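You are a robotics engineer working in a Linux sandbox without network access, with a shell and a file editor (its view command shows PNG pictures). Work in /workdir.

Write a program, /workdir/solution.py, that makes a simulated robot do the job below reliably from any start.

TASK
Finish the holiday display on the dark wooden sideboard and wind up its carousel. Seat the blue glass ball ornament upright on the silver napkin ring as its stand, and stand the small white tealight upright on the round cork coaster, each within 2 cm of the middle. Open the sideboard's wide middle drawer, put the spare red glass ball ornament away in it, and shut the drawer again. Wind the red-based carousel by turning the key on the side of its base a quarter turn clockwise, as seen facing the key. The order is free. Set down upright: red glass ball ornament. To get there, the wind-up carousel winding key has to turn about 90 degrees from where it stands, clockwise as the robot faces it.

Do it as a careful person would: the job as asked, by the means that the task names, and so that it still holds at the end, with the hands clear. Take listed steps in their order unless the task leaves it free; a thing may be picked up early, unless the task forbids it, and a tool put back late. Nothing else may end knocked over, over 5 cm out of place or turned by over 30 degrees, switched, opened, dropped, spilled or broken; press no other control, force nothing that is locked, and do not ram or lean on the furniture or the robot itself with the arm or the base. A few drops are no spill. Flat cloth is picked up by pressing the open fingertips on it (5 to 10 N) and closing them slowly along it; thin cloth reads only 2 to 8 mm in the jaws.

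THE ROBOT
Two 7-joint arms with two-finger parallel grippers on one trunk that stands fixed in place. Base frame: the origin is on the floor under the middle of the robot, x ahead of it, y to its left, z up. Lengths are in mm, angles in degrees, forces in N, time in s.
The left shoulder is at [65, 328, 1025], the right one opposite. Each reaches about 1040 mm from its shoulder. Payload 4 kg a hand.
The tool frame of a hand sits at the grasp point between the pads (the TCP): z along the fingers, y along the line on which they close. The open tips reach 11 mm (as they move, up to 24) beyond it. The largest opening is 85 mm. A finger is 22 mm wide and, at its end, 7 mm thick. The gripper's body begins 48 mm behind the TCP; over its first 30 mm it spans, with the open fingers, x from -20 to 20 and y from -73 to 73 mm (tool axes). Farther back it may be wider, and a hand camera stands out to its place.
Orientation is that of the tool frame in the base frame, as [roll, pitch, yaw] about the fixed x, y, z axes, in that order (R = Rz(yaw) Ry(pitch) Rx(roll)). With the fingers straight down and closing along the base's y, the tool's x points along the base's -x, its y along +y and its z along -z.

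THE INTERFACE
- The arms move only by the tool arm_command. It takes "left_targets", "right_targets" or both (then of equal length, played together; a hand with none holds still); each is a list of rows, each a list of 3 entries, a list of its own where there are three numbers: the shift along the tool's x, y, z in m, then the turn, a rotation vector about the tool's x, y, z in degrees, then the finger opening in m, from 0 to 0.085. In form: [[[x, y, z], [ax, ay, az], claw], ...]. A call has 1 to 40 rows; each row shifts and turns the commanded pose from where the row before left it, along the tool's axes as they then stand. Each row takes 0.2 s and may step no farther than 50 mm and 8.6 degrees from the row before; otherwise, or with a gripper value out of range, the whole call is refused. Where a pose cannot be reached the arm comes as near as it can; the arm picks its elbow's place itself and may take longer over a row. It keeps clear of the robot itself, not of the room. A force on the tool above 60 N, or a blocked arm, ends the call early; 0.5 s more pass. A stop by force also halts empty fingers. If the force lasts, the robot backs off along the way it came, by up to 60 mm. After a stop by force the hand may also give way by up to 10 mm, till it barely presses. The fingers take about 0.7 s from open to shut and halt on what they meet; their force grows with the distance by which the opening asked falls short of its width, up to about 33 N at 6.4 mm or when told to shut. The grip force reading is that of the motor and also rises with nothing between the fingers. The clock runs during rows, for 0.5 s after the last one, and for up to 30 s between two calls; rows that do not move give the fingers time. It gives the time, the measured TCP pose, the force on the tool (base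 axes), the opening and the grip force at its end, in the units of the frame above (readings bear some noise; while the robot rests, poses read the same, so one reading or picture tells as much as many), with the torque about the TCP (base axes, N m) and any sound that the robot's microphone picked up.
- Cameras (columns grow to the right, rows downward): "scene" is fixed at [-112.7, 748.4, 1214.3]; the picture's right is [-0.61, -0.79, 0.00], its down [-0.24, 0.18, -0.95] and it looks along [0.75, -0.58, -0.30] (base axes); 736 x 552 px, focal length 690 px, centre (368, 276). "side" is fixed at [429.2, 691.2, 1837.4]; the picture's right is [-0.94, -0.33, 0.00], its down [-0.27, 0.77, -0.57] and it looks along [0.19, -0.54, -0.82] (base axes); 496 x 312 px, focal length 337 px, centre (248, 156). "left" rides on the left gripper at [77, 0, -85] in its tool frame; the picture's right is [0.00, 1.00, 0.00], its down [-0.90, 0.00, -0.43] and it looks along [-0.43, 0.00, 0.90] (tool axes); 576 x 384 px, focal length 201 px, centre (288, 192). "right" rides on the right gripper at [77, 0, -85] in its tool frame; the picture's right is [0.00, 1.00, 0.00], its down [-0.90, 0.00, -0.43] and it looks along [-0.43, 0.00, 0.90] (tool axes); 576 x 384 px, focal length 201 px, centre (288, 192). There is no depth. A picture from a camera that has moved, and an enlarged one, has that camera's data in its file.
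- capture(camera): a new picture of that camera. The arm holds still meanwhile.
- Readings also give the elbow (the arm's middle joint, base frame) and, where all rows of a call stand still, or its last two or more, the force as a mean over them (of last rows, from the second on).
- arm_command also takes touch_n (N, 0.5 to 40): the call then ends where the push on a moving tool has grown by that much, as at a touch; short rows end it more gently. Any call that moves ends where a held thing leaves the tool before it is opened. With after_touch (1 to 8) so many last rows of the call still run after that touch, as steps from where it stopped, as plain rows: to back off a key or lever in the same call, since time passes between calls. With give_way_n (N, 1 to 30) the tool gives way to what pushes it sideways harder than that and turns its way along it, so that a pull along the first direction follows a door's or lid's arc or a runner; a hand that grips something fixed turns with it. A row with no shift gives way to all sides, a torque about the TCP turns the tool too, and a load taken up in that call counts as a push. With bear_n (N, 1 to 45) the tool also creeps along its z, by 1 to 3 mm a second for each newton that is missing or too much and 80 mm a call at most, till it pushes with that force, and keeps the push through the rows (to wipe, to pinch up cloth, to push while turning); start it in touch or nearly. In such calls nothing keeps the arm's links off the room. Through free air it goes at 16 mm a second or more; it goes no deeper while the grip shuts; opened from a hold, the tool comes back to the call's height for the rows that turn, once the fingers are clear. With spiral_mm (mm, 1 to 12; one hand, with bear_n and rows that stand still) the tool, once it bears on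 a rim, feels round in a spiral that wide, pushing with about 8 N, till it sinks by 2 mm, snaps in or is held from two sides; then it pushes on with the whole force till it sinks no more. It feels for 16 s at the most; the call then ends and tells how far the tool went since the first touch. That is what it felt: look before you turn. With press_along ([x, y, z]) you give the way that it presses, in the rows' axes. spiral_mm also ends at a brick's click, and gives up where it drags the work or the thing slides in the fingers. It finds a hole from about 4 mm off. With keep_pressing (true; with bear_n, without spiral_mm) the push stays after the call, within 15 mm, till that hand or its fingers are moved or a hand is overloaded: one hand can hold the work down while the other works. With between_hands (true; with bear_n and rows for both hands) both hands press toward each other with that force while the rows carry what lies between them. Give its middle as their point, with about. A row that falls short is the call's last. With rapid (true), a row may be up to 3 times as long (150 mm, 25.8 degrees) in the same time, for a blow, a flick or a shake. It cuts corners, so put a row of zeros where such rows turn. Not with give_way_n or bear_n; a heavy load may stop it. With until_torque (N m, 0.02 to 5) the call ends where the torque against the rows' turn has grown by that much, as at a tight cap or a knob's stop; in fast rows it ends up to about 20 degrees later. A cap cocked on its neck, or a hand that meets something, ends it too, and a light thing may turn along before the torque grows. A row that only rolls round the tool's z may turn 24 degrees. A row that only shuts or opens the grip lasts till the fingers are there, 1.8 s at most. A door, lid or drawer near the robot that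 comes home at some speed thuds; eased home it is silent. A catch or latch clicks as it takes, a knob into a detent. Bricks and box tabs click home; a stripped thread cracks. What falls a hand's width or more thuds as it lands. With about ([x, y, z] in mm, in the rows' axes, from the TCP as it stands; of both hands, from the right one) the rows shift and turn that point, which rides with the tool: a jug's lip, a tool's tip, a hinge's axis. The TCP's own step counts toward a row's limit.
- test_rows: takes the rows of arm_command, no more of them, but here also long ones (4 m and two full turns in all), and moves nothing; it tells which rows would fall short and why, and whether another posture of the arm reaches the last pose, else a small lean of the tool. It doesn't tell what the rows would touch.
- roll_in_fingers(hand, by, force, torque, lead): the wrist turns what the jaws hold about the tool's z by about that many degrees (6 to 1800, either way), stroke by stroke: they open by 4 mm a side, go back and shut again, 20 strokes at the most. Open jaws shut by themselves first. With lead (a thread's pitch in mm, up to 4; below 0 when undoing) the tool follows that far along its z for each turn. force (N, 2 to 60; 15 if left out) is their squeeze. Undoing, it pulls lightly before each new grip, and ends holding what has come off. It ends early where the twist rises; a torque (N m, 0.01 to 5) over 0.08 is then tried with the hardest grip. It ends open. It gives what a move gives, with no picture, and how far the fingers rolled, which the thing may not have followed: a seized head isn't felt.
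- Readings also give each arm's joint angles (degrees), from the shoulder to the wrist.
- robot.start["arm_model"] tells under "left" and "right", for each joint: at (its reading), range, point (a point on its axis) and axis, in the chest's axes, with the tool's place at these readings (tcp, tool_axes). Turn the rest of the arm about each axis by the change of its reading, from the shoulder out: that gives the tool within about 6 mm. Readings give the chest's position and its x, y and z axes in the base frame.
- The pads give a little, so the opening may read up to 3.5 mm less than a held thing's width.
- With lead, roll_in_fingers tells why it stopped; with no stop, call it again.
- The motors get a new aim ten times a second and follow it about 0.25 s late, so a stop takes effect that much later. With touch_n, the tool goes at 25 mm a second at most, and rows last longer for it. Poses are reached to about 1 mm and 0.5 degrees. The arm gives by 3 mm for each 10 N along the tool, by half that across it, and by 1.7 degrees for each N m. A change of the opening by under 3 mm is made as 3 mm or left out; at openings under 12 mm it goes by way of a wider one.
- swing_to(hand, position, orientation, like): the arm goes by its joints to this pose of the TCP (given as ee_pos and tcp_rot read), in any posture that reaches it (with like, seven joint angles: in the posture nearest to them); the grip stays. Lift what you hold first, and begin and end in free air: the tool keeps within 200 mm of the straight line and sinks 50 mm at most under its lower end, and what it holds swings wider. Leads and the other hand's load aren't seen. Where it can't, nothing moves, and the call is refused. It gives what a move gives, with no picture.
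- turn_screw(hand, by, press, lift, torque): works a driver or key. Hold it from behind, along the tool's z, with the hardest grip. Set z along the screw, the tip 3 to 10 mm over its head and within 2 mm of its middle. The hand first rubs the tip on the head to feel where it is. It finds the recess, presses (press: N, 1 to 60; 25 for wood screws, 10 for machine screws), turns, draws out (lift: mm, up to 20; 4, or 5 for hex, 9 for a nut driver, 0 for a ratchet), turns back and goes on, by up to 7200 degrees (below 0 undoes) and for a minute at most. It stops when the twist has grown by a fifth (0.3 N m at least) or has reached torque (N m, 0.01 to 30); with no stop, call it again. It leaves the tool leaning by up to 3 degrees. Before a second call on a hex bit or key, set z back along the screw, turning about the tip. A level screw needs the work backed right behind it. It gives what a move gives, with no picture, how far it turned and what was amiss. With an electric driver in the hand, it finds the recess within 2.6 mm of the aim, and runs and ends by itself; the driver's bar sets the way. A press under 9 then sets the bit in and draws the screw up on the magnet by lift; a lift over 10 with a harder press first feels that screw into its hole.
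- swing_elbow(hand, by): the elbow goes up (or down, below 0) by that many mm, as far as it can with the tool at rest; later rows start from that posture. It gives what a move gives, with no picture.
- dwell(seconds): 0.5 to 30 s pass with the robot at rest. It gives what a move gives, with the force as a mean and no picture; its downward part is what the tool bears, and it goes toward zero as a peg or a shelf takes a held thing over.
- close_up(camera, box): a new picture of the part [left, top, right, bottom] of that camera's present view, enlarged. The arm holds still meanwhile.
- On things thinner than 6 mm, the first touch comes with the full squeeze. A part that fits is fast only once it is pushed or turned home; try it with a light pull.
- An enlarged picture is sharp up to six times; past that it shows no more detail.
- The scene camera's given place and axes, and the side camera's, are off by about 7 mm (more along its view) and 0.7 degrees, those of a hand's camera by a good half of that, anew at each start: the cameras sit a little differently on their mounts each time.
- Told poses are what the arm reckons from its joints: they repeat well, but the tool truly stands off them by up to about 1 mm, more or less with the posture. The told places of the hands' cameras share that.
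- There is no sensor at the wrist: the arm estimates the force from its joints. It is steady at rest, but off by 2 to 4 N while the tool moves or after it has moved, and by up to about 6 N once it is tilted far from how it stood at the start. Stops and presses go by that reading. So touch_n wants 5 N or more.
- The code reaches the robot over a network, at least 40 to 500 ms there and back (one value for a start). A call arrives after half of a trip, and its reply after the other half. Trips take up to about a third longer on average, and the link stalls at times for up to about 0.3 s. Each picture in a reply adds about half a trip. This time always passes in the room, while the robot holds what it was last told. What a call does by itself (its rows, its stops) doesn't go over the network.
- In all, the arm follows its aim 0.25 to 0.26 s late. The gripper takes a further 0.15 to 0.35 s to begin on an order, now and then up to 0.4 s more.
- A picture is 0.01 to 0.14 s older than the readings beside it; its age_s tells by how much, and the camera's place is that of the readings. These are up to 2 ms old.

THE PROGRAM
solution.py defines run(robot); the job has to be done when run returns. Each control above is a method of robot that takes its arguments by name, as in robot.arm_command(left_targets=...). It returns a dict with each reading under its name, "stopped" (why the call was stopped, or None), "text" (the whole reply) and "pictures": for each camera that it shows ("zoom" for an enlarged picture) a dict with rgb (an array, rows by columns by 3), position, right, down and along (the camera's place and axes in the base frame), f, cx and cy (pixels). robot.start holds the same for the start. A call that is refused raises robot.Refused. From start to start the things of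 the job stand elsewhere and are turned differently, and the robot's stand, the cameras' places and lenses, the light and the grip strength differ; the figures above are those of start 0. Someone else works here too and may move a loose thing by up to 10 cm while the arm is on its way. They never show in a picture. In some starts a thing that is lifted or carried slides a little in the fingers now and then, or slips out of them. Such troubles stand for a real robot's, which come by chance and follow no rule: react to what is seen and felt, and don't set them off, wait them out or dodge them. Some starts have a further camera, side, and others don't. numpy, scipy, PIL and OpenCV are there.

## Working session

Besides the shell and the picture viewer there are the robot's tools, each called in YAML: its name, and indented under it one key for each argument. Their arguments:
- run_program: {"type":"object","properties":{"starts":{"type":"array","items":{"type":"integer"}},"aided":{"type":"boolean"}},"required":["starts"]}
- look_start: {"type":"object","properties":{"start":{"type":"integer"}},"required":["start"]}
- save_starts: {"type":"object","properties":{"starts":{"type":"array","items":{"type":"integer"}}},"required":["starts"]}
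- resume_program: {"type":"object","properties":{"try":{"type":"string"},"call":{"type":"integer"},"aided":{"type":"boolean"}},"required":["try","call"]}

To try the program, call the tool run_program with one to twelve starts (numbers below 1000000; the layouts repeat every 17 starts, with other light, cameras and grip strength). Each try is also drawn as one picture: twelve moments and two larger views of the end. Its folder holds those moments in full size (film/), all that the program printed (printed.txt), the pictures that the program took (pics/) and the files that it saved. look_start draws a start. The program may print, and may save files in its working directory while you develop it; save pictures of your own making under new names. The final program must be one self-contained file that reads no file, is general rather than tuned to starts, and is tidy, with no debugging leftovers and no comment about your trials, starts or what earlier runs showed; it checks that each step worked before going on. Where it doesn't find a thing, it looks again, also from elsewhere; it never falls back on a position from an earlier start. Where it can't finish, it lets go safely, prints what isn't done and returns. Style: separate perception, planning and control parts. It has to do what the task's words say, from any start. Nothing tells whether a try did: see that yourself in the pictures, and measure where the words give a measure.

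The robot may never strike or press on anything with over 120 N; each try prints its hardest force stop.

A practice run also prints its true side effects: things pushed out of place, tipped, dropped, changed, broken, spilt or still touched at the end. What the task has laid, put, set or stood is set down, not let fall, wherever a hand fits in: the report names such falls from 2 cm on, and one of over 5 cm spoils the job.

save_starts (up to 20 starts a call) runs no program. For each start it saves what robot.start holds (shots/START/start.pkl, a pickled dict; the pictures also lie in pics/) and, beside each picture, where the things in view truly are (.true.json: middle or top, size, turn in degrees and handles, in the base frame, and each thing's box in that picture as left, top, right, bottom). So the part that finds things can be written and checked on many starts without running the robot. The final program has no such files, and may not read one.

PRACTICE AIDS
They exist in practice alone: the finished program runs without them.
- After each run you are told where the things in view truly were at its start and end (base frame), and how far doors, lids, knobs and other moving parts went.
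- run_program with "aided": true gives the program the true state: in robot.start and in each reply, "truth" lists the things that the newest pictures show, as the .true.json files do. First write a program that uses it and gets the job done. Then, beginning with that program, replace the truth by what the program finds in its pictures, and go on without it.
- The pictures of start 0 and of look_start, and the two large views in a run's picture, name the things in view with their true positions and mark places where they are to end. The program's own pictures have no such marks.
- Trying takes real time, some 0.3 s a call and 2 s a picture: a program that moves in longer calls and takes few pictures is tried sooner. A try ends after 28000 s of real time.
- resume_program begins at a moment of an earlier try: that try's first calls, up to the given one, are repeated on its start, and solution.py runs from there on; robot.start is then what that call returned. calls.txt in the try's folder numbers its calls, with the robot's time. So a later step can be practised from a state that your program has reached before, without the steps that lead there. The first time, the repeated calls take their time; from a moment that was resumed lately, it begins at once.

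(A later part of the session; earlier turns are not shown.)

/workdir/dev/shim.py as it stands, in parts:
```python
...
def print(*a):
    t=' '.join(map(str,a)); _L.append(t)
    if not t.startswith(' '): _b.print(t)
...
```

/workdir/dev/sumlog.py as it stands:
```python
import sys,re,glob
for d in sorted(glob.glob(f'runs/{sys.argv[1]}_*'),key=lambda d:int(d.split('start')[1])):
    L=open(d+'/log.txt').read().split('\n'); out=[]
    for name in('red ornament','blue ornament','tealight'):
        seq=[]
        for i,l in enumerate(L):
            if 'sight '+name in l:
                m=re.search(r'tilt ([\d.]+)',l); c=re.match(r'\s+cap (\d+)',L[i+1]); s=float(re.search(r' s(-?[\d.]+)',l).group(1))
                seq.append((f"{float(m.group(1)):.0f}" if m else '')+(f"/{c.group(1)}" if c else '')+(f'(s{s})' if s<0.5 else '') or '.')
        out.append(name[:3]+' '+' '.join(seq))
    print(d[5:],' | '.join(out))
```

run_program:
  starts: [201,202,203,204,205,206,207,208,209,210,211,213]
  aided: true

```text
start 201: the program ran to its end; ended at 325 s after 176 calls; force stops 0; side effects: none; picture: runs/013_start201/film.png
truly, at the start (base frame, mm): lowboy middle drawer middle [802.0, 325.0, 749.0], slid to 0.0 (shut 0.0, open 320.0); blue glass ornament middle [838.0, 110.0, 892.0], turned 64.0 degrees; sterling napkin ring middle [847.0, 19.0, 874.0], turned 100.0 degrees; tealight middle [682.0, 211.0, 868.0], turned -42.0 degrees; coaster middle [720.0, 87.0, 863.0], turned 67.0 degrees; red glass ornament middle [790.0, 329.0, 892.0], turned -2.0 degrees; wind-up carousel winding key middle [668.0, -183.0, 892.0], turned to 0.1 degrees (shut 0.0, open 360.0); wind-up carousel platform middle [770.0, -170.0, 997.0], turned to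 -0.0 degrees (shut 0.0, open 360.0)
truly, at the end (base frame, mm): lowboy middle drawer middle [802.0, 325.0, 749.0], slid to 0.0 (shut 0.0, open 320.0); blue glass ornament middle [847.0, 19.0, 915.0], turned 84.0 degrees; sterling napkin ring middle [847.0, 19.0, 874.0], turned 101.0 degrees; tealight middle [722.0, 88.0, 874.0], turned -62.0 degrees; coaster middle [720.0, 87.0, 863.0], turned 67.0 degrees; red glass ornament middle [780.0, 463.0, 755.0], turned 28.0 degrees; wind-up carousel winding key middle [668.0, -169.0, 879.0], turned to 80.7 degrees (shut 0.0, open 360.0)
truly, parts that move: lowboy middle drawer slides from 0 (shut) to 320 (open) mm: 0 at the start, 0 to 236 on the way, 0 at the end; wind-up carousel winding key turns from 0 (shut) to 360 (open) degrees: 0.1 at the start, 0.1 to 84 on the way, 80.7 at the end; wind-up carousel platform turns from 0 (shut) to 360 (open) degrees: -0 at the start, -0 to 238 on the way, 238 at the end; lowboy upper right drawer slides from 0 (shut) to 320 (open) mm: 0 at the start, 0 to 0 on the way, 0 at the end; lowboy lower right drawer slides from 0 (shut) to 320 (open) mm: 0 at the start, 0 to 0 on the way, 0 at the end; lowboy upper left drawer slides from 0 (shut) to 320 (open) mm: 0 at the start, 0 to 0 on the way, 0 at the end
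The job is done.

start 202: the program ran to its end; ended at 348 s after 168 calls; force stops 0; side effects: none; picture: runs/013_start202/film.png
truly, at the start (base frame, mm): lowboy middle drawer middle [852.0, 275.0, 749.0], slid to 0.0 (shut 0.0, open 320.0); blue glass ornament middle [914.0, -5.0, 892.0], turned -111.0 degrees; sterling napkin ring middle [770.0, -74.0, 874.0], turned 180.0 degrees; tealight middle [817.0, 209.0, 868.0], turned 168.0 degrees; coaster middle [745.0, 57.0, 863.0], turned 117.0 degrees; red glass ornament middle [897.0, 165.0, 892.0], turned 69.0 degrees; wind-up carousel winding key middle [718.0, -233.0, 892.0], turned to 0.1 degrees (shut 0.0, open 360.0)
truly, at the end (base frame, mm): lowboy middle drawer middle [852.0, 275.0, 749.0], slid to 0.0 (shut 0.0, open 320.0); blue glass ornament middle [771.0, -74.0, 915.0], turned -93.0 degrees; sterling napkin ring middle [771.0, -74.0, 874.0], turned 180.0 degrees; tealight middle [745.0, 56.0, 874.0], turned 168.0 degrees; coaster middle [745.0, 57.0, 863.0], turned 117.0 degrees; red glass ornament middle [834.0, 135.0, 755.0], turned 16.0 degrees; wind-up carousel winding key middle [718.0, -220.0, 879.0], turned to 85.7 degrees (shut 0.0, open 360.0)
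truly, parts that move: lowboy middle drawer slides from 0 (shut) to 320 (open) mm: 0 at the start, 0 to 239.9 on the way, 0 at the end; wind-up carousel winding key turns from 0 (shut) to 360 (open) degrees: 0.1 at the start, 0.1 to 85.7 on the way, 85.7 at the end; wind-up carousel platform turns from 0 (shut) to 360 (open) degrees: -0 at the start, -0 to 190.4 on the way, 190.4 at the end; lowboy upper right drawer slides from 0 (shut) to 320 (open) mm: 0 at the start, 0 to 0 on the way, 0 at the end; lowboy lower right drawer slides from 0 (shut) to 320 (open) mm: 0 at the start, 0 to 0 on the way, 0 at the end
The job is done.

start 203: the program ran to its end; ended at 290 s after 170 calls; force stops 0; side effects: none; picture: runs/013_start203/film.png
truly, at the start (base frame, mm): lowboy middle drawer middle [852.0, 275.0, 749.0], slid to 0.0 (shut 0.0, open 320.0); blue glass ornament middle [858.0, 7.0, 892.0], turned 128.0 degrees; sterling napkin ring middle [734.0, -29.0, 874.0], turned -119.0 degrees; tealight middle [763.0, 289.0, 868.0], turned 160.0 degrees; coaster middle [748.0, 145.0, 863.0], turned 80.0 degrees; red glass ornament middle [896.0, 178.0, 892.0], turned 45.0 degrees; wind-up carousel winding key middle [718.0, -233.0, 892.0], turned to 0.1 degrees (shut 0.0, open 360.0); wind-up carousel platform middle [820.0, -220.0, 997.0], turned to -0.0 degrees (shut 0.0, open 360.0)
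truly, at the end (base frame, mm): lowboy middle drawer middle [852.0, 275.0, 749.0], slid to 0.0 (shut 0.0, open 320.0); blue glass ornament middle [735.0, -29.0, 915.0], turned 150.0 degrees; sterling napkin ring middle [735.0, -29.0, 874.0], turned -119.0 degrees; tealight middle [749.0, 146.0, 874.0], turned 153.0 degrees; coaster middle [748.0, 145.0, 863.0], turned 80.0 degrees; red glass ornament middle [833.0, 132.0, 755.0], turned -5.0 degrees; wind-up carousel winding key middle [718.0, -220.0, 879.0], turned to 84.5 degrees (shut 0.0, open 360.0)
truly, parts that move: lowboy middle drawer slides from 0 (shut) to 320 (open) mm: 0 at the start, 0 to 239.4 on the way, 0 at the end; wind-up carousel winding key turns from 0 (shut) to 360 (open) degrees: 0.1 at the start, 0.1 to 84.5 on the way, 84.5 at the end; wind-up carousel platform turns from 0 (shut) to 360 (open) degrees: -0 at the start, -0 to 197.7 on the way, 197.7 at the end; lowboy upper right drawer slides from 0 (shut) to 320 (open) mm: 0 at the start, 0 to 0 on the way, 0 at the end; lowboy lower right drawer slides from 0 (shut) to 320 (open) mm: 0 at the start, 0 to 0 on the way, 0 at the end
The job is done.

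start 204: the program ran to its end; ended at 318 s after 186 calls; force stops 0; side effects: none; picture: runs/013_start204/film.png
truly, at the start (base frame, mm): lowboy middle drawer middle [852.0, 375.0, 749.0], slid to 0.0 (shut 0.0, open 320.0); blue glass ornament middle [841.0, 90.0, 892.0], turned 180.0 degrees; sterling napkin ring middle [765.0, 81.0, 874.0], turned 177.0 degrees; tealight middle [771.0, 328.0, 868.0], turned 111.0 degrees; coaster middle [731.0, 190.0, 863.0], turned 180.0 degrees; red glass ornament middle [845.0, 207.0, 892.0], turned 175.0 degrees; wind-up carousel winding key middle [718.0, -133.0, 892.0], turned to 0.1 degrees (shut 0.0, open 360.0)
truly, at the end (base frame, mm): lowboy middle drawer middle [852.0, 375.0, 749.0], slid to 0.0 (shut 0.0, open 320.0); blue glass ornament middle [765.0, 80.0, 915.0], turned -159.0 degrees; sterling napkin ring middle [765.0, 80.0, 874.0], turned 177.0 degrees; tealight middle [730.0, 190.0, 874.0], turned 101.0 degrees; coaster middle [731.0, 190.0, 863.0], turned 180.0 degrees; red glass ornament middle [829.0, 216.0, 755.0], turned 136.0 degrees; wind-up carousel winding key middle [718.0, -120.0, 879.0], turned to 88.3 degrees (shut 0.0, open 360.0)
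truly, parts that move: lowboy middle drawer slides from 0 (shut) to 320 (open) mm: 0 at the start, 0 to 239 on the way, 0 at the end; wind-up carousel winding key turns from 0 (shut) to 360 (open) degrees: 0.1 at the start, 0.1 to 88.3 on the way, 88.3 at the end; wind-up carousel platform turns from 0 (shut) to 360 (open) degrees: -0 at the start, -0 to 218.3 on the way, 218.3 at the end; lowboy upper right drawer slides from 0 (shut) to 320 (open) mm: 0 at the start, 0 to 0 on the way, 0 at the end; lowboy lower right drawer slides from 0 (shut) to 320 (open) mm: 0 at the start, 0 to 0 on the way, 0 at the end
While trying to seat the blue ornament on the ring: the blue ornament is no longer where it was seen.
The job is done.

start 205: the program ran to its end; ended at 298 s after 173 calls; force stops 0; side effects: none; picture: runs/013_start205/film.png
truly, at the start (base frame, mm): lowboy middle drawer middle [852.0, 275.0, 749.0], slid to 0.0 (shut 0.0, open 320.0); blue glass ornament middle [863.0, 6.0, 892.0], turned -136.0 degrees; sterling napkin ring middle [759.0, -35.0, 874.0], turned -7.0 degrees; tealight middle [842.0, 329.0, 868.0], turned -25.0 degrees; coaster middle [742.0, 110.0, 863.0], turned -162.0 degrees; red glass ornament middle [874.0, 218.0, 892.0], turned -19.0 degrees; wind-up carousel winding key middle [718.0, -233.0, 892.0], turned to 0.1 degrees (shut 0.0, open 360.0)
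truly, at the end (base frame, mm): lowboy middle drawer middle [852.0, 275.0, 749.0], slid to 0.0 (shut 0.0, open 320.0); blue glass ornament middle [760.0, -36.0, 915.0], turned -136.0 degrees; sterling napkin ring middle [760.0, -36.0, 874.0], turned -7.0 degrees; tealight middle [741.0, 109.0, 874.0], turned -44.0 degrees; coaster middle [742.0, 109.0, 863.0], turned -162.0 degrees; red glass ornament middle [833.0, 135.0, 755.0], turned -68.0 degrees; wind-up carousel winding key middle [718.0, -219.0, 879.0], turned to 89.0 degrees (shut 0.0, open 360.0)
truly, parts that move: lowboy middle drawer slides from 0 (shut) to 320 (open) mm: 0 at the start, 0 to 239.8 on the way, 0 at the end; wind-up carousel winding key turns from 0 (shut) to 360 (open) degrees: 0.1 at the start, 0.1 to 89 on the way, 89 at the end; lowboy upper right drawer slides from 0 (shut) to 320 (open) mm: 0 at the start, 0 to 0 on the way, 0 at the end; wind-up carousel platform turns from 0 (shut) to 360 (open) degrees: -0 at the start, -0 to 218.5 on the way, 218.5 at the end; lowboy lower right drawer slides from 0 (shut) to 320 (open) mm: 0 at the start, 0 to 0 on the way, 0 at the end
The job is done.

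start 206: the program ran to its end; ended at 346 s after 171 calls; force stops 0; side effects: none; picture: runs/013_start206/film.png
truly, at the start (base frame, mm): lowboy middle drawer middle [902.0, 275.0, 749.0], slid to 0.0 (shut 0.0, open 320.0); blue glass ornament middle [965.0, -18.0, 892.0], turned -168.0 degrees; sterling napkin ring middle [820.0, -87.0, 874.0], turned 180.0 degrees; tealight middle [878.0, 255.0, 868.0], turned -21.0 degrees; coaster middle [804.0, 52.0, 863.0], turned 139.0 degrees; red glass ornament middle [945.0, 113.0, 892.0], turned -65.0 degrees; wind-up carousel winding key middle [768.0, -233.0, 892.0], turned to 0.1 degrees (shut 0.0, open 360.0)
truly, at the end (base frame, mm): lowboy middle drawer middle [902.0, 275.0, 749.0], slid to 0.0 (shut 0.0, open 320.0); blue glass ornament middle [819.0, -87.0, 915.0], turned -169.0 degrees; sterling napkin ring middle [819.0, -87.0, 874.0], turned -180.0 degrees; tealight middle [803.0, 53.0, 874.0], turned -30.0 degrees; coaster middle [804.0, 52.0, 863.0], turned 139.0 degrees; red glass ornament middle [882.0, 114.0, 755.0], turned -126.0 degrees; wind-up carousel winding key middle [768.0, -221.0, 879.0], turned to 84.3 degrees (shut 0.0, open 360.0)
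truly, parts that move: lowboy middle drawer slides from 0 (shut) to 320 (open) mm: 0 at the start, 0 to 239.9 on the way, 0 at the end; wind-up carousel winding key turns from 0 (shut) to 360 (open) degrees: 0.1 at the start, 0.1 to 84.3 on the way, 84.3 at the end; lowboy upper right drawer slides from 0 (shut) to 320 (open) mm: 0 at the start, 0 to 0 on the way, 0 at the end; wind-up carousel platform turns from 0 (shut) to 360 (open) degrees: -0 at the start, -0 to 212.5 on the way, 212.5 at the end; lowboy lower right drawer slides from 0 (shut) to 320 (open) mm: 0 at the start, 0 to 0 on the way, 0 at the end
The job is done.

start 207: the program ran to its end; ended at 302 s after 194 calls; force stops 0; side effects: none; picture: runs/013_start207/film.png
truly, at the start (base frame, mm): lowboy middle drawer middle [852.0, 375.0, 749.0], slid to 0.0 (shut 0.0, open 320.0); blue glass ornament middle [895.0, 71.0, 892.0], turned -59.0 degrees; sterling napkin ring middle [780.0, 48.0, 874.0], turned 17.0 degrees; tealight middle [760.0, 465.0, 868.0], turned -6.0 degrees; coaster middle [795.0, 202.0, 863.0], turned 168.0 degrees; red glass ornament middle [875.0, 328.0, 892.0], turned 29.0 degrees; wind-up carousel winding key middle [718.0, -133.0, 892.0], turned to 0.1 degrees (shut 0.0, open 360.0)
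truly, at the end (base frame, mm): lowboy middle drawer middle [852.0, 375.0, 749.0], slid to 0.0 (shut 0.0, open 320.0); blue glass ornament middle [781.0, 48.0, 915.0], turned -42.0 degrees; sterling napkin ring middle [781.0, 48.0, 874.0], turned 17.0 degrees; tealight middle [794.0, 202.0, 874.0], turned -6.0 degrees; coaster middle [795.0, 202.0, 863.0], turned 168.0 degrees; red glass ornament middle [832.0, 237.0, 755.0], turned -4.0 degrees; wind-up carousel winding key middle [718.0, -119.0, 879.0], turned to 90.0 degrees (shut 0.0, open 360.0)
truly, parts that move: lowboy middle drawer slides from 0 (shut) to 320 (open) mm: 0 at the start, 0 to 239.6 on the way, 0 at the end; wind-up carousel winding key turns from 0 (shut) to 360 (open) degrees: 0.1 at the start, 0.1 to 90 on the way, 90 at the end; wind-up carousel platform turns from 0 (shut) to 360 (open) degrees: -0 at the start, -0 to 223.8 on the way, 223.8 at the end; lowboy upper right drawer slides from 0 (shut) to 320 (open) mm: 0 at the start, 0 to 0 on the way, 0 at the end; lowboy lower right drawer slides from 0 (shut) to 320 (open) mm: 0 at the start, 0 to 0 on the way, 0 at the end; lowboy upper left drawer slides from 0 (shut) to 320 (open) mm: 0 at the start, 0 to 0 on the way, 0 at the end
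While trying to put the red ornament into the drawer: the red ornament is no longer where it was seen.
The job is done.

start 208: the program ran to its end; ended at 338 s after 176 calls; force stops 0; side effects: none; picture: runs/013_start208/film.png
truly, at the start (base frame, mm): lowboy middle drawer middle [802.0, 275.0, 749.0], slid to 0.0 (shut 0.0, open 320.0); blue glass ornament middle [779.0, -72.0, 892.0], turned 167.0 degrees; sterling napkin ring middle [690.0, -81.0, 874.0], turned 178.0 degrees; tealight middle [782.0, 176.0, 868.0], turned 158.0 degrees; coaster middle [720.0, 52.0, 863.0], turned 180.0 degrees; red glass ornament middle [869.0, 34.0, 892.0], turned -66.0 degrees; wind-up carousel winding key middle [668.0, -233.0, 892.0], turned to 0.1 degrees (shut 0.0, open 360.0); wind-up carousel platform middle [770.0, -220.0, 997.0], turned to -0.0 degrees (shut 0.0, open 360.0); wind-up carousel middle [770.0, -220.0, 887.0], turned -90.0 degrees
truly, at the end (base frame, mm): lowboy middle drawer middle [802.0, 275.0, 749.0], slid to 0.0 (shut 0.0, open 320.0); blue glass ornament middle [690.0, -81.0, 915.0], turned 178.0 degrees; sterling napkin ring middle [690.0, -81.0, 874.0], turned 178.0 degrees; tealight middle [720.0, 52.0, 874.0], turned 148.0 degrees; coaster middle [720.0, 52.0, 863.0], turned 180.0 degrees; red glass ornament middle [782.0, 100.0, 755.0], turned -116.0 degrees; wind-up carousel winding key middle [668.0, -220.0, 879.0], turned to 86.8 degrees (shut 0.0, open 360.0)
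truly, parts that move: lowboy middle drawer slides from 0 (shut) to 320 (open) mm: 0 at the start, 0 to 241.4 on the way, 0 at the end; wind-up carousel winding key turns from 0 (shut) to 360 (open) degrees: 0.1 at the start, 0.1 to 86.8 on the way, 86.8 at the end; wind-up carousel platform turns from 0 (shut) to 360 (open) degrees: -0 at the start, -0 to 195.8 on the way, 195.8 at the end; lowboy upper right drawer slides from 0 (shut) to 320 (open) mm: 0 at the start, 0 to 0 on the way, 0 at the end; lowboy lower right drawer slides from 0 (shut) to 320 (open) mm: 0 at the start, 0 to 0 on the way, 0 at the end
The job is done.

start 209: the program ran to its end; ended at 316 s after 196 calls; force stops 0; side effects: none; picture: runs/013_start209/film.png
truly, at the start (base frame, mm): lowboy middle drawer middle [852.0, 275.0, 749.0], slid to 0.0 (shut 0.0, open 320.0); blue glass ornament middle [919.0, 55.0, 892.0], turned 33.0 degrees; sterling napkin ring middle [762.0, -9.0, 874.0], turned 103.0 degrees; tealight middle [751.0, 420.0, 868.0], turned -107.0 degrees; coaster middle [771.0, 104.0, 863.0], turned -45.0 degrees; red glass ornament middle [856.0, 329.0, 892.0], turned 88.0 degrees; wind-up carousel winding key middle [718.0, -233.0, 892.0], turned to 0.1 degrees (shut 0.0, open 360.0); wind-up carousel platform middle [820.0, -220.0, 997.0], turned to -0.0 degrees (shut 0.0, open 360.0); wind-up carousel middle [820.0, -220.0, 887.0], turned -90.0 degrees; village fir tree middle [833.0, 414.0, 905.0], turned 180.0 degrees
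truly, at the end (base frame, mm): lowboy middle drawer middle [852.0, 275.0, 749.0], slid to 0.0 (shut 0.0, open 320.0); blue glass ornament middle [764.0, -8.0, 915.0], turned 32.0 degrees; sterling napkin ring middle [764.0, -8.0, 874.0], turned 103.0 degrees; tealight middle [771.0, 104.0, 874.0], turned -108.0 degrees; coaster middle [772.0, 104.0, 863.0], turned -45.0 degrees; red glass ornament middle [833.0, 435.0, 755.0], turned 118.0 degrees; wind-up carousel winding key middle [718.0, -219.0, 879.0], turned to 88.7 degrees (shut 0.0, open 360.0)
truly, parts that move: lowboy middle drawer slides from 0 (shut) to 320 (open) mm: 0 at the start, 0 to 239.5 on the way, 0 at the end; wind-up carousel winding key turns from 0 (shut) to 360 (open) degrees: 0.1 at the start, 0.1 to 88.7 on the way, 88.7 at the end; wind-up carousel platform turns from 0 (shut) to 360 (open) degrees: -0 at the start, -0 to 213.1 on the way, 213.1 at the end; lowboy upper right drawer slides from 0 (shut) to 320 (open) mm: 0 at the start, 0 to 0 on the way, 0 at the end; lowboy lower right drawer slides from 0 (shut) to 320 (open) mm: 0 at the start, 0 to 0 on the way, 0 at the end; lowboy upper left drawer slides from 0 (shut) to 320 (open) mm: 0 at the start, 0 to 0 on the way, 0 at the end; lowboy lower left drawer slides from 0 (shut) to 320 (open) mm: 0 at the start, 0 to 0 on the way, 0 at the end
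While trying to put the red ornament into the drawer: swing_to was refused: it found no way there; nothing moved.
While trying to stand the tealight on the coaster: the tealight is no longer where it was seen.
The job is done.

start 210: the program ran to its end; ended at 311 s after 171 calls; force stops 0; side effects: none; picture: runs/013_start210/film.png
truly, at the start (base frame, mm): lowboy middle drawer middle [802.0, 325.0, 749.0], slid to 0.0 (shut 0.0, open 320.0); blue glass ornament middle [845.0, 70.0, 892.0], turned 65.0 degrees; sterling napkin ring middle [732.0, 0.0, 874.0], turned -180.0 degrees; tealight middle [741.0, 219.0, 868.0], turned 59.0 degrees; coaster middle [687.0, 113.0, 863.0], turned -90.0 degrees; red glass ornament middle [847.0, 305.0, 892.0], turned -9.0 degrees; wind-up carousel winding key middle [668.0, -183.0, 892.0], turned to 0.1 degrees (shut 0.0, open 360.0); wind-up carousel platform middle [770.0, -170.0, 997.0], turned to -0.0 degrees (shut 0.0, open 360.0); wind-up carousel middle [770.0, -170.0, 887.0], turned -90.0 degrees
truly, at the end (base frame, mm): lowboy middle drawer middle [802.0, 325.0, 749.0], slid to 0.0 (shut 0.0, open 320.0); blue glass ornament middle [732.0, 0.0, 915.0], turned 55.0 degrees; sterling napkin ring middle [732.0, 0.0, 874.0], turned -180.0 degrees; tealight middle [685.0, 113.0, 874.0], turned 48.0 degrees; coaster middle [687.0, 113.0, 863.0], turned -90.0 degrees; red glass ornament middle [780.0, 184.0, 755.0], turned -57.0 degrees; wind-up carousel winding key middle [668.0, -171.0, 879.0], turned to 85.7 degrees (shut 0.0, open 360.0)
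truly, parts that move: lowboy middle drawer slides from 0 (shut) to 320 (open) mm: 0 at the start, 0 to 236.9 on the way, 0 at the end; wind-up carousel winding key turns from 0 (shut) to 360 (open) degrees: 0.1 at the start, 0.1 to 85.7 on the way, 85.7 at the end; wind-up carousel platform turns from 0 (shut) to 360 (open) degrees: -0 at the start, -0 to 211.6 on the way, 211.6 at the end; lowboy upper right drawer slides from 0 (shut) to 320 (open) mm: 0 at the start, 0 to 0 on the way, 0 at the end; lowboy lower right drawer slides from 0 (shut) to 320 (open) mm: 0 at the start, 0 to 0 on the way, 0 at the end
The job is done.

start 211: the program ran to its end; ended at 281 s after 173 calls; force stops 0; side effects: none; picture: runs/013_start211/film.png
truly, at the start (base frame, mm): lowboy middle drawer middle [902.0, 275.0, 749.0], slid to 0.0 (shut 0.0, open 320.0); blue glass ornament middle [885.0, -30.0, 892.0], turned -142.0 degrees; sterling napkin ring middle [802.0, -66.0, 874.0], turned -15.0 degrees; tealight middle [887.0, 142.0, 868.0], turned 91.0 degrees; coaster middle [795.0, 90.0, 863.0], turned 180.0 degrees; red glass ornament middle [844.0, 327.0, 892.0], turned -122.0 degrees; wind-up carousel winding key middle [768.0, -233.0, 892.0], turned to 0.1 degrees (shut 0.0, open 360.0)
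truly, at the end (base frame, mm): lowboy middle drawer middle [902.0, 275.0, 749.0], slid to 0.0 (shut 0.0, open 320.0); blue glass ornament middle [803.0, -66.0, 915.0], turned -143.0 degrees; sterling napkin ring middle [803.0, -66.0, 874.0], turned -15.0 degrees; tealight middle [795.0, 90.0, 874.0], turned 30.0 degrees; coaster middle [795.0, 90.0, 863.0], turned 180.0 degrees; red glass ornament middle [886.0, 419.0, 755.0], turned -91.0 degrees; wind-up carousel winding key middle [768.0, -219.0, 879.0], turned to 89.5 degrees (shut 0.0, open 360.0)
truly, parts that move: lowboy middle drawer slides from 0 (shut) to 320 (open) mm: 0 at the start, 0 to 239.2 on the way, 0 at the end; wind-up carousel winding key turns from 0 (shut) to 360 (open) degrees: 0.1 at the start, 0.1 to 89.5 on the way, 89.5 at the end; lowboy upper right drawer slides from 0 (shut) to 320 (open) mm: 0 at the start, 0 to 0 on the way, 0 at the end; wind-up carousel platform turns from 0 (shut) to 360 (open) degrees: -0 at the start, -0 to 222.8 on the way, 222.8 at the end; lowboy lower right drawer slides from 0 (shut) to 320 (open) mm: 0 at the start, 0 to 0 on the way, 0 at the end; lowboy upper left drawer slides from 0 (shut) to 320 (open) mm: 0 at the start, 0 to 0 on the way, 0 at the end
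The job is done.

start 213: the program ran to its end; ended at 346 s after 191 calls; force stops 0; side effects: none; picture: runs/013_start213/film.png
truly, at the start (base frame, mm): lowboy middle drawer middle [867.0, -337.0, 749.0], slid to 0.0 (shut 0.0, open 320.0); blue glass ornament middle [692.0, -515.0, 892.0], turned -174.0 degrees; sterling napkin ring middle [607.0, -474.0, 874.0], turned -69.0 degrees; tealight middle [870.0, -255.0, 868.0], turned -160.0 degrees; coaster middle [651.0, -382.0, 863.0], turned 135.0 degrees; red glass ornament middle [822.0, -313.0, 892.0], turned 153.0 degrees; wind-up carousel winding key middle [414.0, -602.0, 892.0], turned to 0.1 degrees (shut 0.0, open 360.0); wind-up carousel platform middle [495.0, -665.0, 997.0], turned to -0.0 degrees (shut 0.0, open 360.0); wind-up carousel middle [495.0, -665.0, 887.0], turned -135.0 degrees
truly, at the end (base frame, mm): lowboy middle drawer middle [867.0, -337.0, 749.0], slid to 0.0 (shut 0.0, open 320.0); blue glass ornament middle [607.0, -474.0, 915.0], turned -174.0 degrees; sterling napkin ring middle [607.0, -474.0, 874.0], turned -69.0 degrees; tealight middle [650.0, -381.0, 874.0], turned 151.0 degrees; coaster middle [651.0, -382.0, 863.0], turned 135.0 degrees; red glass ornament middle [960.0, -201.0, 755.0], turned -177.0 degrees; wind-up carousel winding key middle [423.0, -592.0, 879.0], turned to 90.2 degrees (shut 0.0, open 360.0); wind-up carousel platform middle [495.0, -664.0, 997.0], turned to 215.7 degrees (shut 0.0, open 360.0)
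truly, parts that move: lowboy middle drawer slides from 0 (shut) to 320 (open) mm: 0 at the start, 0 to 240.8 on the way, 0 at the end; wind-up carousel winding key turns from 0 (shut) to 360 (open) degrees: 0.1 at the start, 0.1 to 90.2 on the way, 90.2 at the end; wind-up carousel platform turns from 0 (shut) to 360 (open) degrees: -0 at the start, -0 to 215.7 on the way, 215.7 at the end; lowboy upper right drawer slides from 0 (shut) to 320 (open) mm: 0 at the start, 0 to 0 on the way, 0 at the end; lowboy lower right drawer slides from 0 (shut) to 320 (open) mm: 0 at the start, 0 to 0 on the way, 0 at the end; lowboy upper left drawer slides from 0 (shut) to 320 (open) mm: 0 at the start, 0 to 0 on the way, 0 at the end
While trying to wind the carousel: the key's knob is not where it was pushed.
While trying to shut the drawer: the right hand fell short of its aim.
The job is done.
```

```bash
cd /workdir && python3 dev/sumlog.py 013 | cut -c1-260; for d in runs/012_* runs/013_*; do echo $d $(grep ' key \[' $d/log.txt | sed -E 's/.* a(-?[0-9.]+) s([0-9.-]+).*, ([0-9.-]+)\)/\1|\3(\2)/'); done
```

```text
013_start201 red 0/4 0(s0.17) 0(s0.14) 0(s0.1) 0/2 0/1 0/2 0/2 0/3 2/3 0/1 | blu 0/3 0/4 0/2 0/4 0/2 0/2 0/2 0/2 2/2 2/2 2/3 2/3 | tea 0 0 0 0 0 0 0 1 0 0 0 0
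013_start202 red 0/0 0(s0.17) 0(s0.15) 0(s0.08) 0/1 0/3 0/1 0/3 0/2 1/1 0/1 | blu 0/2 0/4 0/1 0/1 0/2 0/2 0/3 0/2 1/1 1/1 1/1 1/1 | tea 0 0 0 0 0 0 0 1 0 0 0 0
013_start203 red 0/2 0(s0.17) 0(s0.16) 0(s0.08) 0/1 0/3 0/3 0/4 0/1 1/2 0/1 | blu 0/0 0/2 0/2 0/1 0/4 0/3 0/4 0/2 5/5 0/0 0/0 0/2 | tea 0 0 0 0 0 0 0 0(s0.47) 0 0 0 0
013_start204 red 0/3 0(s0.17) 0(s0.15) 0/2 0/3 0/3 0/4 0/2 1/0 0/1 | blu 0/2 0/2 0/3 0/3 0(s0.06) 0(s0.14) 0/3 0/0 0/2 0/1 0/1 0/1 0/3 0/0 0/0 | tea 0 0 0 0 0 0 0 1 0 0 0 0 0
013_start205 red 0/3 0(s0.17) 0(s0.18) 0(s0.08) 0/2 0/3 0/1 0/5 0/2 2/2 0/1 | blu 0/0 0/1 0/0 0/3 0/1 0/3 0/2 0/2 1/1 1/2 1/2 1/2 | tea 0 0 0 0 0 0 0 0 0 0 0 0
013_start206 red 0/1 0(s0.17) 0(s0.19) 0(s0.08) 0/2 0/1 0/1 0/2 0/2 7/6 0/2 | blu 0/3 0/2 0/2 0/0 0/3 0/3 0/4 0/4 1/1 2/2 2/2 2/2 | tea 0 0 0 0 0 0 0 1 0 0 0 0
013_start207 red 0/1 0(s0.17) 0(s0.16) 0/3 0(s0.04) 0(s0.18) 0(s0.16) 0(s0.08) 0(s0.07) 0/1 0/2 0/0 0/1 0/1 1/1 0/2 | blu 0/2 0/2 0/3 0/2 0/2 0/3 0/2 0/3 0/1 3/2 2/2 2/1 2/3 | tea 0 0 0 0 0 0 0 0 0 0 0 0 0
013_start208 red 0/2 0(s0.15) 0(s0.18) 0(s0.09) 0/3 0/1 0/1 0/1 0/1 1/1 0/1 | blu 0/0 0/1 0/0 0/3 0/3 0/2 0/4 0/1 1/2 1/2 1/4 1/4 | tea 0 0 0 0 0 0 0 0 0 0 0 0
013_start209 red 0/3 0(s0.16) 0(s0.17) 0/1 0(s0.17) 0(s0.18) 0/1 0/4 0/3 0/3 0/2 1/1 0/1 | blu 0/1 0/2 0/3 0/1 0/2 0/1 0/1 0/1 0/3 0/2 0/3 1/2 1/0 1/0 | tea 0 0 0 0 0 0(s0.18) 0(s0.19) 0 0 0 0 0 0 0 0 0 0
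013_start210 red 0/1 0(s0.16) 0(s0.17) 0/1 0/2 0/1 0/2 0/2 4/5 0/1 | blu 0/2 0/2 0/2 0/4 0/3 0/2 0/3 0/2 1/1 1/2 1/1 1/1 | tea 0 0 0 0 0 0 0 0 0 0 0 0
013_start211 red 0/1 0(s0.17) 0(s0.11) 0(s0.05) 0/1 0/1 0/1 0/2 0/2 1/3 0/0 | blu 0/3 0/0 0/2 0/2 0/3 0/3 0/4 0/2 0/2 0/2 0/2 0/2 | tea 0 0 0 0 0 0 0 0 0 0 0 0
013_start213 red 0/1 0(s0.17) 0(s0.17) 0(s0.09) 0/1 0/1 0/2 0/2 0/2 1/0 0/1 | blu 0/5 0/3 0/5 0/5 0/3 0/2 0/2 0/2 2/2 2/2 2/0 2/0 | tea 0 0(s0.47) 0 0 0 0 0 0 0 0 0 0
runs/012_start17 -1.9|0.1(0.62) 76.9|77.4(0.65) 88.2|87.5(0.56) 87.1|87.6(0.69)
runs/012_start19 -4.0|0.1(0.49) 72.7|76.0(0.65) 83.6|86.5(0.61) 84.0|86.6(0.59)
runs/012_start21 -0.3|0.1(0.54) 80.1|81.5(0.61) 88.0|89.2(0.65) 88.2|89.2(0.66)
runs/012_start22 -3.1|0.1(0.63) 72.3|73.2(0.61) 88.3|88.5(0.57) 87.4|88.5(0.62)
runs/012_start23 -0.2|0.1(0.54) 75.5|75.5(0.66) 84.7|83.0(0.62) 88.0|86.1(0.62) 88.2|86.1(0.59)
runs/012_start24 -0.7|0.1(0.59) 73.7|74.0(0.63) 89.3|87.1(0.56) 88.0|87.1(0.60)
runs/012_start27 -2.6|0.1(0.57) 74.5|74.3(0.58) 82.3|82.3(0.55) 87.1|84.6(0.56) 85.8|84.7(0.64)
runs/012_start29 -1.3|0.1(0.56) 73.2|73.7(0.61) 83.2|84.5(0.60) 84.0|84.7(0.37) 89.6|86.3(0.54) 88.4|86.3(0.60)
runs/012_start30 -3.0|0.1(0.54) 72.2|72.8(0.59) 87.4|85.6(0.54) 83.5|85.6(0.42)
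runs/012_start31 -2.3|0.1(0.57) 76.3|77.9(0.61) 86.9|88.1(0.61) 87.2|88.1(0.63)
runs/012_start32 -0.7|0.1(0.52) 73.9|72.1(0.62) 85.3|81.8(0.56) 89.7|86.2(0.54) 89.1|86.3(0.58)
runs/012_start33 -3.0|0.1(0.54) 72.9|74.0(0.59) 86.8|86.5(0.58) 86.2|86.5(0.58)
runs/013_start201 -0.6|0.1(0.58) 70.5|70.8(0.60) 76.7|82.5(0.36) 99.1|84.0(0.42) 84.0|80.6(0.60) 83.4|80.7(0.59)
runs/013_start202 -2.9|0.1(0.56) 75.0|75.2(0.60) 85.5|85.7(0.61) 85.4|85.7(0.63)
runs/013_start203 -2.6|0.1(0.58) 72.4|73.3(0.63) 85.1|84.5(0.61) 82.8|84.5(0.49)
runs/013_start204 -1.2|0.1(0.52) 75.3|76.4(0.56) 87.4|87.9(0.55) 86.7|88.3(0.64)
runs/013_start205 -1.1|0.1(0.55) 77.8|78.4(0.65) 81.9|82.0(0.62) 90.0|88.9(0.60) 89.7|89.0(0.63)
runs/013_start206 -3.5|0.1(0.55) 72.8|74.2(0.68) 83.7|84.2(0.64) 83.9|84.3(0.64)
runs/013_start207 -4.0|0.1(0.58) 67.7|72.1(0.46) 92.5|89.9(0.53) 89.3|90.0(0.45)
runs/013_start208 -1.8|0.1(0.52) 76.8|78.1(0.61) 88.1|86.8(0.57) 87.4|86.8(0.59)
runs/013_start209 -0.7|0.1(0.60) 77.1|77.6(0.61) 83.6|82.9(0.60) 90.6|88.6(0.58) 89.1|88.7(0.42)
runs/013_start210 -1.7|0.1(0.60) 76.2|77.4(0.64) 85.4|85.7(0.65) 85.3|85.7(0.68)
runs/013_start211 -2.8|0.1(0.51) 71.9|74.3(0.64) 84.0|86.5(0.64) 87.0|89.5(0.64) 87.3|89.5(0.59)
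runs/013_start213 -2.5|0.1(0.51) 71.4|73.9(0.46) 80.6|90.2(0.21) 87.6|90.2(0.60) 86.5|90.2(0.36) 87.4|90.2(0.64)
```

```bash
cd /workdir && grep -n -B22 -A25 "knob is not" runs/013_start213/log.txt | cut -c1-210; echo ......; grep -n -B10 -A6 "fell short" runs/013_start213/log.txt | cut -c1-210; echo ....; grep -n -B6 -A8 "was refused" runs/013_start209/log.txt | cut -c1-210
```

```text
13-   #7 sight tealight [ 873.8 -254.6  875. ] s0.52 err[3.8 0.4] tilt 0 foot 860.0
14-   carousel [ 499.  -667.9  860. ] s0.46
15-   carousel [ 496.  -661.9  860. ] s0.74
16-  27 r arm_c rows 3  p[ 599.8 -290.5 1109.7] q[ 22  19  -1  82  36  68 -79] F[-1.4 -4.3 -1. ] g85.2/0.1  
17-   clutter 4859
18-  32 r swing dq 2 p[ 671.  -107.2  780. ] q[  42   63    2   72   58   58 -125] F[-1.8 -2.9 -0.3] g85.2/0.0  
19-   #11 pull [ 748.6 -216.8  755.3] s0.77 ([[750.0, -219.0, 754.0]], 0.0)
20-  40 r swing dq 1 p[ 400.2 -380.1 1250.3] q[-14 -15   1  89  -7  77  14] F[-0.5 -1.9 -1.3] g85.2/0.0  
21-  44 l swing dq 3 p[ 731.3  -76.4 1287.9] q[ 22  26  -2  68 -59  23  61] F[2.2 1.6 0.8] g85.2/0.1  
22-  47 l swing dq 2 p[ 354.7 -517.   924. ] q[  81   64    2   51 -110  -30   92] F[3.1 2.6 1.5] g85.2/0.1  
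23-   #12 key [ 444.2 -614.8  892. ] a-2.5 s0.51 ([445.0, -615.0, 892.0], 0.1)
24- PLAN key_pushes [('r', 5.2), ('r', 5.3), ('r', 6.4)] [ 37.8 -39.2 -83.9] [ 37.8 -39.2 -83.9]
25-  51 l swing dq 2 p[ 734.1  -73.3 1289.7] q[ 22  27  -1  68 -63  24  63] F[2.5 3.  1.4] g85.2/0.0  
26-  54 l swing dq 1 p[ 399.4  460.  1250. ] q[-34 -11   1  86 -17  80  34] F[-1.9  1.1  0.6] g85.2/0.0  
27-  60 r swing dq 7 p[ 395.1 -545.6  987.2] q[ 65 -16  77 132  60  37 -76] F[-0.5 -3.4  0.5] g85.2/0.1  
28-  61 r arm_c rows 1  p[ 395.1 -545.6  987.3] q[ 65 -16  77 132  60  37 -76] F[-0.6 -3.3  0.5] g50.5/0.0  
29-  62 r arm_c rows 3  p[ 422.5 -571.8  961.7] q[ 88 -17 105 129  68  32 -80] F[-1.5 -1.9  0.1] g50.5/0.0  
30-  68 r arm_c rows 27 {'touch_n': 20} p[ 419.  -576.7  900.6] q[ 101  -26  118  136   97   33 -107] F[-1.9 -2.4 -0.6] g50.5/0.1  
31-   #13 key [ 445.6 -614.9  892. ] a71.4 s0.46 ([445.0, -615.0, 892.0], 73.9)
32-  70 r arm_c rows 5 {'touch_n': 20} p[ 421.  -571.9  895.4] q[ 103  -28  119  136   99   35 -110] F[-1.  -3.  -1.8] g50.5/0.2  
33-   #14 key [ 445.2 -613.5  892. ] a80.6 s0.21 ([446.0, -615.0, 892.0], 90.2)
34-  73 r arm_c rows 12  p[ 397.1 -567.2  974.3] q[ 70 -11  92 132  58  28 -69] F[ 0.  -2.5 -1.4] g50.0/0.0  
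35:While trying to wind the carousel: the key's knob is not where it was pushed.
36-  77 r swing dq 3 p[ 405.  -469.6 1113.8] q[ 31 -14  31 112  31  59 -47] F[-0.6 -3.2 -1.7] g50.5/0.1  
37-  81 r swing dq 1 p[ 400.2 -380.  1250.3] q[-14 -15   1  89  -8  77  15] F[-1.  -2.7 -1.8] g50.0/0.1  
38-  83 r arm_c rows 1  p[ 400.1 -380.1 1250.2] q[-14 -15   1  89  -8  77  15] F[-1.1 -2.7 -1.8] g85.2/0.1  
39-  87 l swing dq 0 p[ 696.6  157.9 1127.8] q[ 23  26   1  68  20  56 -21] F[0.3 2.9 3. ] g85.2/0.0  
40-  91 l swing dq 3 p[ 339.8 -507.2  913.5] q[ 82  63   3  49  55  32 -75] F[-0.1  2.6  1. ] g85.2/0.1  
41-   #15 key [ 443.9 -614.7  892. ] a87.6 s0.60 ([446.0, -615.0, 892.0], 90.2)
42- PLAN key_pushes [('r', 4.9), ('r', 5.1), ('r', 6.8)] [ 37.8 -39.2 -83.9] [ 37.8 -39.2 -83.9]
43-  95 l swing dq 0 p[ 698.3  158.  1127.9] q[ 23  26   1  68  19  56 -20] F[-1.1  1.5  3.3] g85.2/0.0  
44-  98 l swing dq 0 p[ 399.7  459.6 1250.4] q[-35 -11   0  86 -17  80  34] F[ 0.1 -1.1  2.2] g85.2/0.1  
45-  104 r swing dq 8 p[ 394.3 -545.7  955.2] q[-91  17 -79 132  72  34 -88] F[-1.1 -2.7 -1.5] g85.2/0.2  
46-  106 r arm_c rows 1  p[ 394.4 -546.   954.8] q[-91  17 -78 132  72  33 -88] F[-1.  -2.1 -1.3] g50.5/0.0  
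47-  107 r arm_c rows 3  p[ 415.5 -578.4  936.7] q[-82  24 -68 129  80  35 -92] F[-2.7 -0.7 -1.3] g50.0/0.1  
48-  113 r arm_c rows 27 {'touch_n': 20} p[ 416.8 -576.3  900.4] q[ -75   29  -63  133   94   38 -106] F[-0.7 -1.7 -0.7] g50.0/0.1  
49-   #16 key [ 445.8 -614.   892. ] a86.5 s0.36 ([446.0, -615.0, 892.0], 90.2)
50-  116 r arm_c rows 11  p[ 397.8 -565.5  978.7] q[-98  17 -83 128  63  35 -75] F[ 0.1 -2.1 -2.2] g50.5/0.1  
51-  119 r swing dq 2 p[ 390.3 -462.  1111.7] q[-78 -11 -65 104  15  64 -25] F[-1.4 -2.  -3. ] g50.0/0.1  
52-  123 r swing dq 1 p[ 400.  -379.9 1250.1] q[-14 -15   1  89  -8  77  15] F[-0.8 -1.9 -1.4] g50.0/0.2  
53-  124 r arm_c rows 1  p[ 400.  -379.9 1250.1] q[-14 -15   1  89  -8  77  15] F[-0.9 -1.9 -1.4] g85.2/0.1  
54-  128 l swing dq 3 p[ 733.8  -77.1 1292.1] q[ 22  27  -2  68 -60  24  61] F[1.2 1.6 2.2] g85.2/0.2  
55-  131 l swing dq 2 p[ 351.8 -519.6  923.7] q[  81   64    1   50 -110  -31   93] F[1.  3.1 3.1] g85.2/0.0  
56-   #17 key [ 444.4 -614.1  892. ] a87.4 s0.64 ([446.0, -615.0, 892.0], 90.2)
57- PLAN pulls [('l', 0.5), ('l', 0.7), ('l', 0.7), ('l', 0.8)] [ 53.6 -80.5 -25.5] [ 53.6 -80.5 -25.5]
58-  135 l swing dq 2 p[ 502.1 -312.5  916.2] q[  53   46    2   86 -109   12   66] F[1.5 3.6 1.6] g85.2/0.1  
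59-  138 l swing dq 1 p[ 652.5 -102.4  907.1] q[  24   54    1  103 -140   56   71] F[0.8 2.5 0.9] g85.2/0.0  
60-  140 l arm_c rows 1  p[ 652.3 -102.7  907.5] q[  24   54    1  103 -140   56   71] F[0.7 2.3 0.7] g22.5/0.0  
......
115-  225 r swing dq 2 p[547.9  -9.3 906.9] q[ 63  64   2  70  65  91 -46] F[-0.9 -4.2 -1.5] g77.5/0.1  
116-  226 r arm_c rows 1  p[547.9  -9.3 907.1] q[ 63  64   2  70  65  91 -46] F[-0.9 -4.3 -1.5] g21.5/0.0  
117-  228 r arm_c rows 7  p[549.8  -9.8 767. ] q[ 63  80   2  62  65  88 -54] F[-1.8 -3.3  0. ] g21.5/0.2  
118-  231 r arm_c rows 12 {'touch_n': 6} p[571.3 -34.1 757.9] q[ 61  80   3  65  67  84 -56] F[-2.5 -2.8 -1.2] g21.5/0.0  
119-  233 r arm_c rows 1  p[571.5 -34.4 758.9] q[ 61  80   3  65  67  85 -56] F[-2.  -3.6  0.9] g6.5/30.7  
120-  241 r arm_c rows 40 {'touch_n': 30, 'give_way_n': 10} p[ 709.2 -171.8  758.9] q[ 46  79  11  70  77  68 -56] F[-2.   2.5 -0.2] g6.5/30.5  
121-  243 r arm_c rows 6 {'touch_n': 30, 'give_way_n': 10} p[ 730.  -193.1  759.1] q[ 43  79  12  69  78  66 -56] F[-0.3  3.1  0.6] g6.5/30.4  
122-  247 r arm_c rows 17 {'touch_n': 12, 'give_way_n': 10} p[ 742.1 -204.8  758.9] q[ 42  79  12  69  79  64 -55] F[-4.   5.   2.8] g6.5/30.7  
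123-  248 r arm_c rows 1  p[ 742.  -204.7  758.7] q[ 42  79  13  69  79  64 -55] F[-2.4 -1.8  0.5] g22.0/0.0  
124-  251 r arm_c rows 12  p[ 649.7 -114.8  907.9] q[ 53  62   9  78  71  76 -47] F[-0.8 -4.2 -1.6] g22.0/0.1  
125:While trying to shut the drawer: the right hand fell short of its aim.
126-  256 r swing dq 2 p[ 652.4 -117.5  779.7] q[  42   62    2   78   60   57 -129] F[-1.3 -2.5 -0.5] g22.0/0.1  
127-  258 r arm_c rows 1  p[ 652.4 -117.5  779.8] q[  42   62    2   78   60   57 -129] F[-1.4 -2.5 -0.5] g84.8/0.1  
128-   #34 pull [ 749.  -217.2  755.2] s0.77 ([[750.0, -219.0, 754.0]], 0.0)
129-  262 r swing dq 1 p[ 583.5 -331.4 1109.6] q[ 17  15  -1  88  36  64 -77] F[-0.5 -1.7 -2.8] g84.8/0.0  
130-   #35 sight blue ornament [ 692.8 -515.2  889.5] s0.80 err[ 0.8 -0.2] tilt 0 foot 860.0
131-     cap 5
....
59-   #22 sight blue ornament [919.5  56.1 889.5] s0.68 err[0.5 1.1] tilt 0 foot 860.0
60-     cap 2
61-   #23 sight coaster [771. 105. 866.] s0.68 err[0. 1.] tilt 0 foot 860.0
62-   #24 sight napkin ring [762.8  -8.5 888. ] s0.60 err[0.8 0.5] tilt 0 foot 860.0
63-   #25 sight tealight [752.  424.2 875. ] s0.67 err[1.  4.2] tilt 0 foot 860.0
64- PLAN transfers [('l', 10.2), ('l', 10.2), ('l', 10.2), ('l', 10.2)] [ 49.2  58.7 -64.3] [ 13.3  75.4 -64.3]
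65:While trying to put the red ornament into the drawer: swing_to was refused: it found no way there; nothing moved.
66-  113 r swing dq 5 p[ 466.8  246.1 1001.2] q[  62   43   -5   59 -150  -61  119] F[ 1.8 -1.6 -1.5] g85.2/0.1  
67-   #26 bare 40
68-   #27 sight red ornament [603.  343.8 752.5] s0.17 err[-253.    14.8] tilt 0 foot 860.0
69-   #28 sight red ornament [596.3 212.8 752.5] s0.18 err[-259.7 -116.2] tilt 0 foot 860.0
70-  116 r swing dq 5 p[ 634.6  126.4 1084.2] q[  44   35   -5   65 -146  -48  132] F[ 0.7 -2.2 -0.7] g85.2/0.0  
71-   #29 sight red ornament [855.8 330.5 889.5] s0.72 err[-0.2  1.5] tilt 0 foot 860.0
72-     cap 1
73-   #30 sight blue ornament [919.9  56.2 889.5] s0.69 err[0.9 1.2] tilt 0 foot 860.0
```

```bash
cd /workdir && grep -n -A26 "PLAN transfers" runs/013_start211/log.txt | sed 's/ q\[[^]]*\]//' | cut -c1-170 | sed -n 29,56p; python3 - <<'P'
import pickle
S=pickle.load(open('runs/013_start211/log.pkl','rb'))
for n,e in enumerate(S['views'],1):
    t=e['truth'].get('tealight')
    if t: print(n,e['t'],t['centre'],t.get('turn',t.get('yaw')),t['tilt']) if n>30 else None
print(t)
P
```

```text
116: PLAN transfers [('l', 2.5), ('l', 2.7), ('l', 2.7), ('l', 3.0)] [ 70.7  -1.2 -70.7] [ 34.3 -61.8 -70.7]
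117-  204 l swing dq 3 p[877.4 142.1 965.3] F[-0.7 -0.7  0.5] g85.3/0.1  
118-  205 l arm_c rows 1  p[877.5 142.1 965.2] F[-0.9 -0.2  0.9] g55.2/0.1  
119-   #38 sight tealight [886.2 141.5 875. ] s0.55 err[-0.8 -0.5] tilt 0 foot 860.0
120-  209 l arm_c rows 13 {'touch_n': 8} p[877.5 142.3 903.2] F[-0.7  0.6  0.7] g55.2/0.1  
121-   #39 sight tealight [887.2 141.6 875. ] s0.53 err[ 0.2 -0.4] tilt 0 foot 860.0
122-  210 l arm_c rows 2 {'touch_n': 8} p[878.9 141.7 893.2] F[-1.   0.5  0. ] g55.2/0.0  
123-   #40 sight tealight [887.  141.8 875. ] s0.56 err[ 0.  -0.2] tilt 0 foot 860.0
124-  211 l arm_c rows 2 {'touch_n': 8} p[877.7 141.7 886.1] F[-1.  -0.6  0.6] g55.2/0.1  
125-   #41 sight tealight [887.3 141.7 875. ] s0.58 err[ 0.3 -0.3] tilt 0 foot 860.0
126-  213 l arm_c rows 1  p[877.7 141.9 886. ] F[-1.1 -0.5  0.7] g37.9/9.8  
127-  217 l arm_c rows 16  p[782.5 138.  907.5] F[-0.8  0.2 -0.5] g37.9/8.9  
128-   #42 sight coaster [795.2  89.8 866. ] s0.75 err[ 0.2 -0.2] tilt 0 foot 860.0
129-  218 l arm_c rows 5  p[791.2  97.5 907.3] F[-0.7  0.5  1.6] g37.9/9.6  
130-   #43 sight tealight [796.1  88.2 897. ] s0.77 err[ 0.1 -0.8] tilt 0 foot 881.0
131-  219 l arm_c rows 1  p[790.4  98.3 907.1] F[-1.3  0.3  1.4] g37.9/9.1  
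132-  223 l arm_c rows 19 {'touch_n': 5} p[790.1  98.8 891.9] F[-0.6  1.1  3.2] g37.9/9.4 stopped in row 15 (left hand): the force on the tool changed by as much as was a
133-  225 l arm_c rows 9 {'touch_n': 5} p[790.4  98.6 891.9] F[-0.9  0.6  2.3] g37.9/9.3 stopped in row 5 (left hand): the force on the tool changed by as much as was ask
134-  226 l arm_c rows 1  p[790.4  98.7 891.7] F[-0.6  0.6  0.9] g55.2/0.0  
135-  228 l arm_c rows 5  p[790.   98.8 965.3] F[-0.1  0.6  1.8] g55.2/0.1  
136-   #44 sight tealight [795.4  89.9 881. ] s0.84 err[ 0.4 -0.1] tilt 0 foot 866.0
137-  230 l swing dq 1 p[ 737.9  137.5 1043.3] F[-1.2  0.4  0.9] g55.2/0.1  
138-  233 l swing dq 0 p[ 699.4  178.4 1110. ] F[-0.3 -0.1  0.3] g55.2/0.0  
139-  234 l arm_c rows 1  p[ 699.4  178.1 1110. ] F[-0.6  0.   0.3] g85.3/0.1  
140-   #45 sight blue ornament [883.3 -28.3 889.5] s0.71 err[-1.7  1.7] tilt 0 foot 860.0
141-     cap 2
142-   #46 sight coaster [794.4  90.6 866. ] s0.78 err[-0.6  0.6] tilt 0 foot 860.0
--
31 146.3 [887.0, 142.0, 868.0] 91.0 0
32 157.0 [887.0, 142.0, 868.0] 91.0 0
33 195.8 [887.0, 142.0, 868.0] 91.0 0
34 200.9 [887.0, 142.0, 868.0] 91.0 0
35 200.9 [887.0, 142.0, 868.0] 91.0 0
36 200.9 [887.0, 142.0, 868.0] 91.0 0
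37 200.9 [887.0, 142.0, 868.0] 91.0 0
38 205.4 [887.0, 142.0, 868.0] 91.0 0
39 208.8 [887.0, 142.0, 868.0] 91.0 0
40 209.9 [887.0, 142.0, 868.0] 91.0 0
41 211.0 [887.0, 142.0, 868.0] 91.0 0
42 216.6 [787.0, 129.0, 890.0] 30.0 0
43 218.5 [796.0, 89.0, 890.0] 30.0 0
44 227.7 [795.0, 90.0, 874.0] 30.0 0
45 234.5 [795.0, 90.0, 874.0] 30.0 0
46 234.5 [795.0, 90.0, 874.0] 30.0 0
47 234.5 [795.0, 90.0, 874.0] 30.0 0
48 234.5 [795.0, 90.0, 874.0] 30.0 0
49 239.3 [795.0, 90.0, 874.0] 30.0 0
50 240.7 [795.0, 90.0, 874.0] 30.0 0
51 242.8 [795.0, 90.0, 874.0] 30.0 0
52 244.9 [795.0, 90.0, 874.0] 30.0 0
53 251.2 [795.0, 90.0, 874.0] 30.0 0
54 253.7 [795.0, 90.0, 874.0] 30.0 0
55 262.8 [795.0, 90.0, 874.0] 30.0 0
56 271.2 [795.0, 90.0, 874.0] 30.0 0
57 276.3 [795.0, 90.0, 874.0] 30.0 0
58 276.3 [795.0, 90.0, 874.0] 30.0 0
59 276.3 [795.0, 90.0, 874.0] 30.0 0
60 276.3 [795.0, 90.0, 874.0] 30.0 0
61 276.3 [795.0, 90.0, 874.0] 30.0 0
62 276.3 [795.0, 90.0, 874.0] 30.0 0
{'name': 'tealight', 'centre': [795.0, 90.0, 874.0], 'size': [38.0, 38.0, 17.0], 'yaw': 30.0, 'tilt': 0, 'foot_top_z': [866.0, 883.0]}
```

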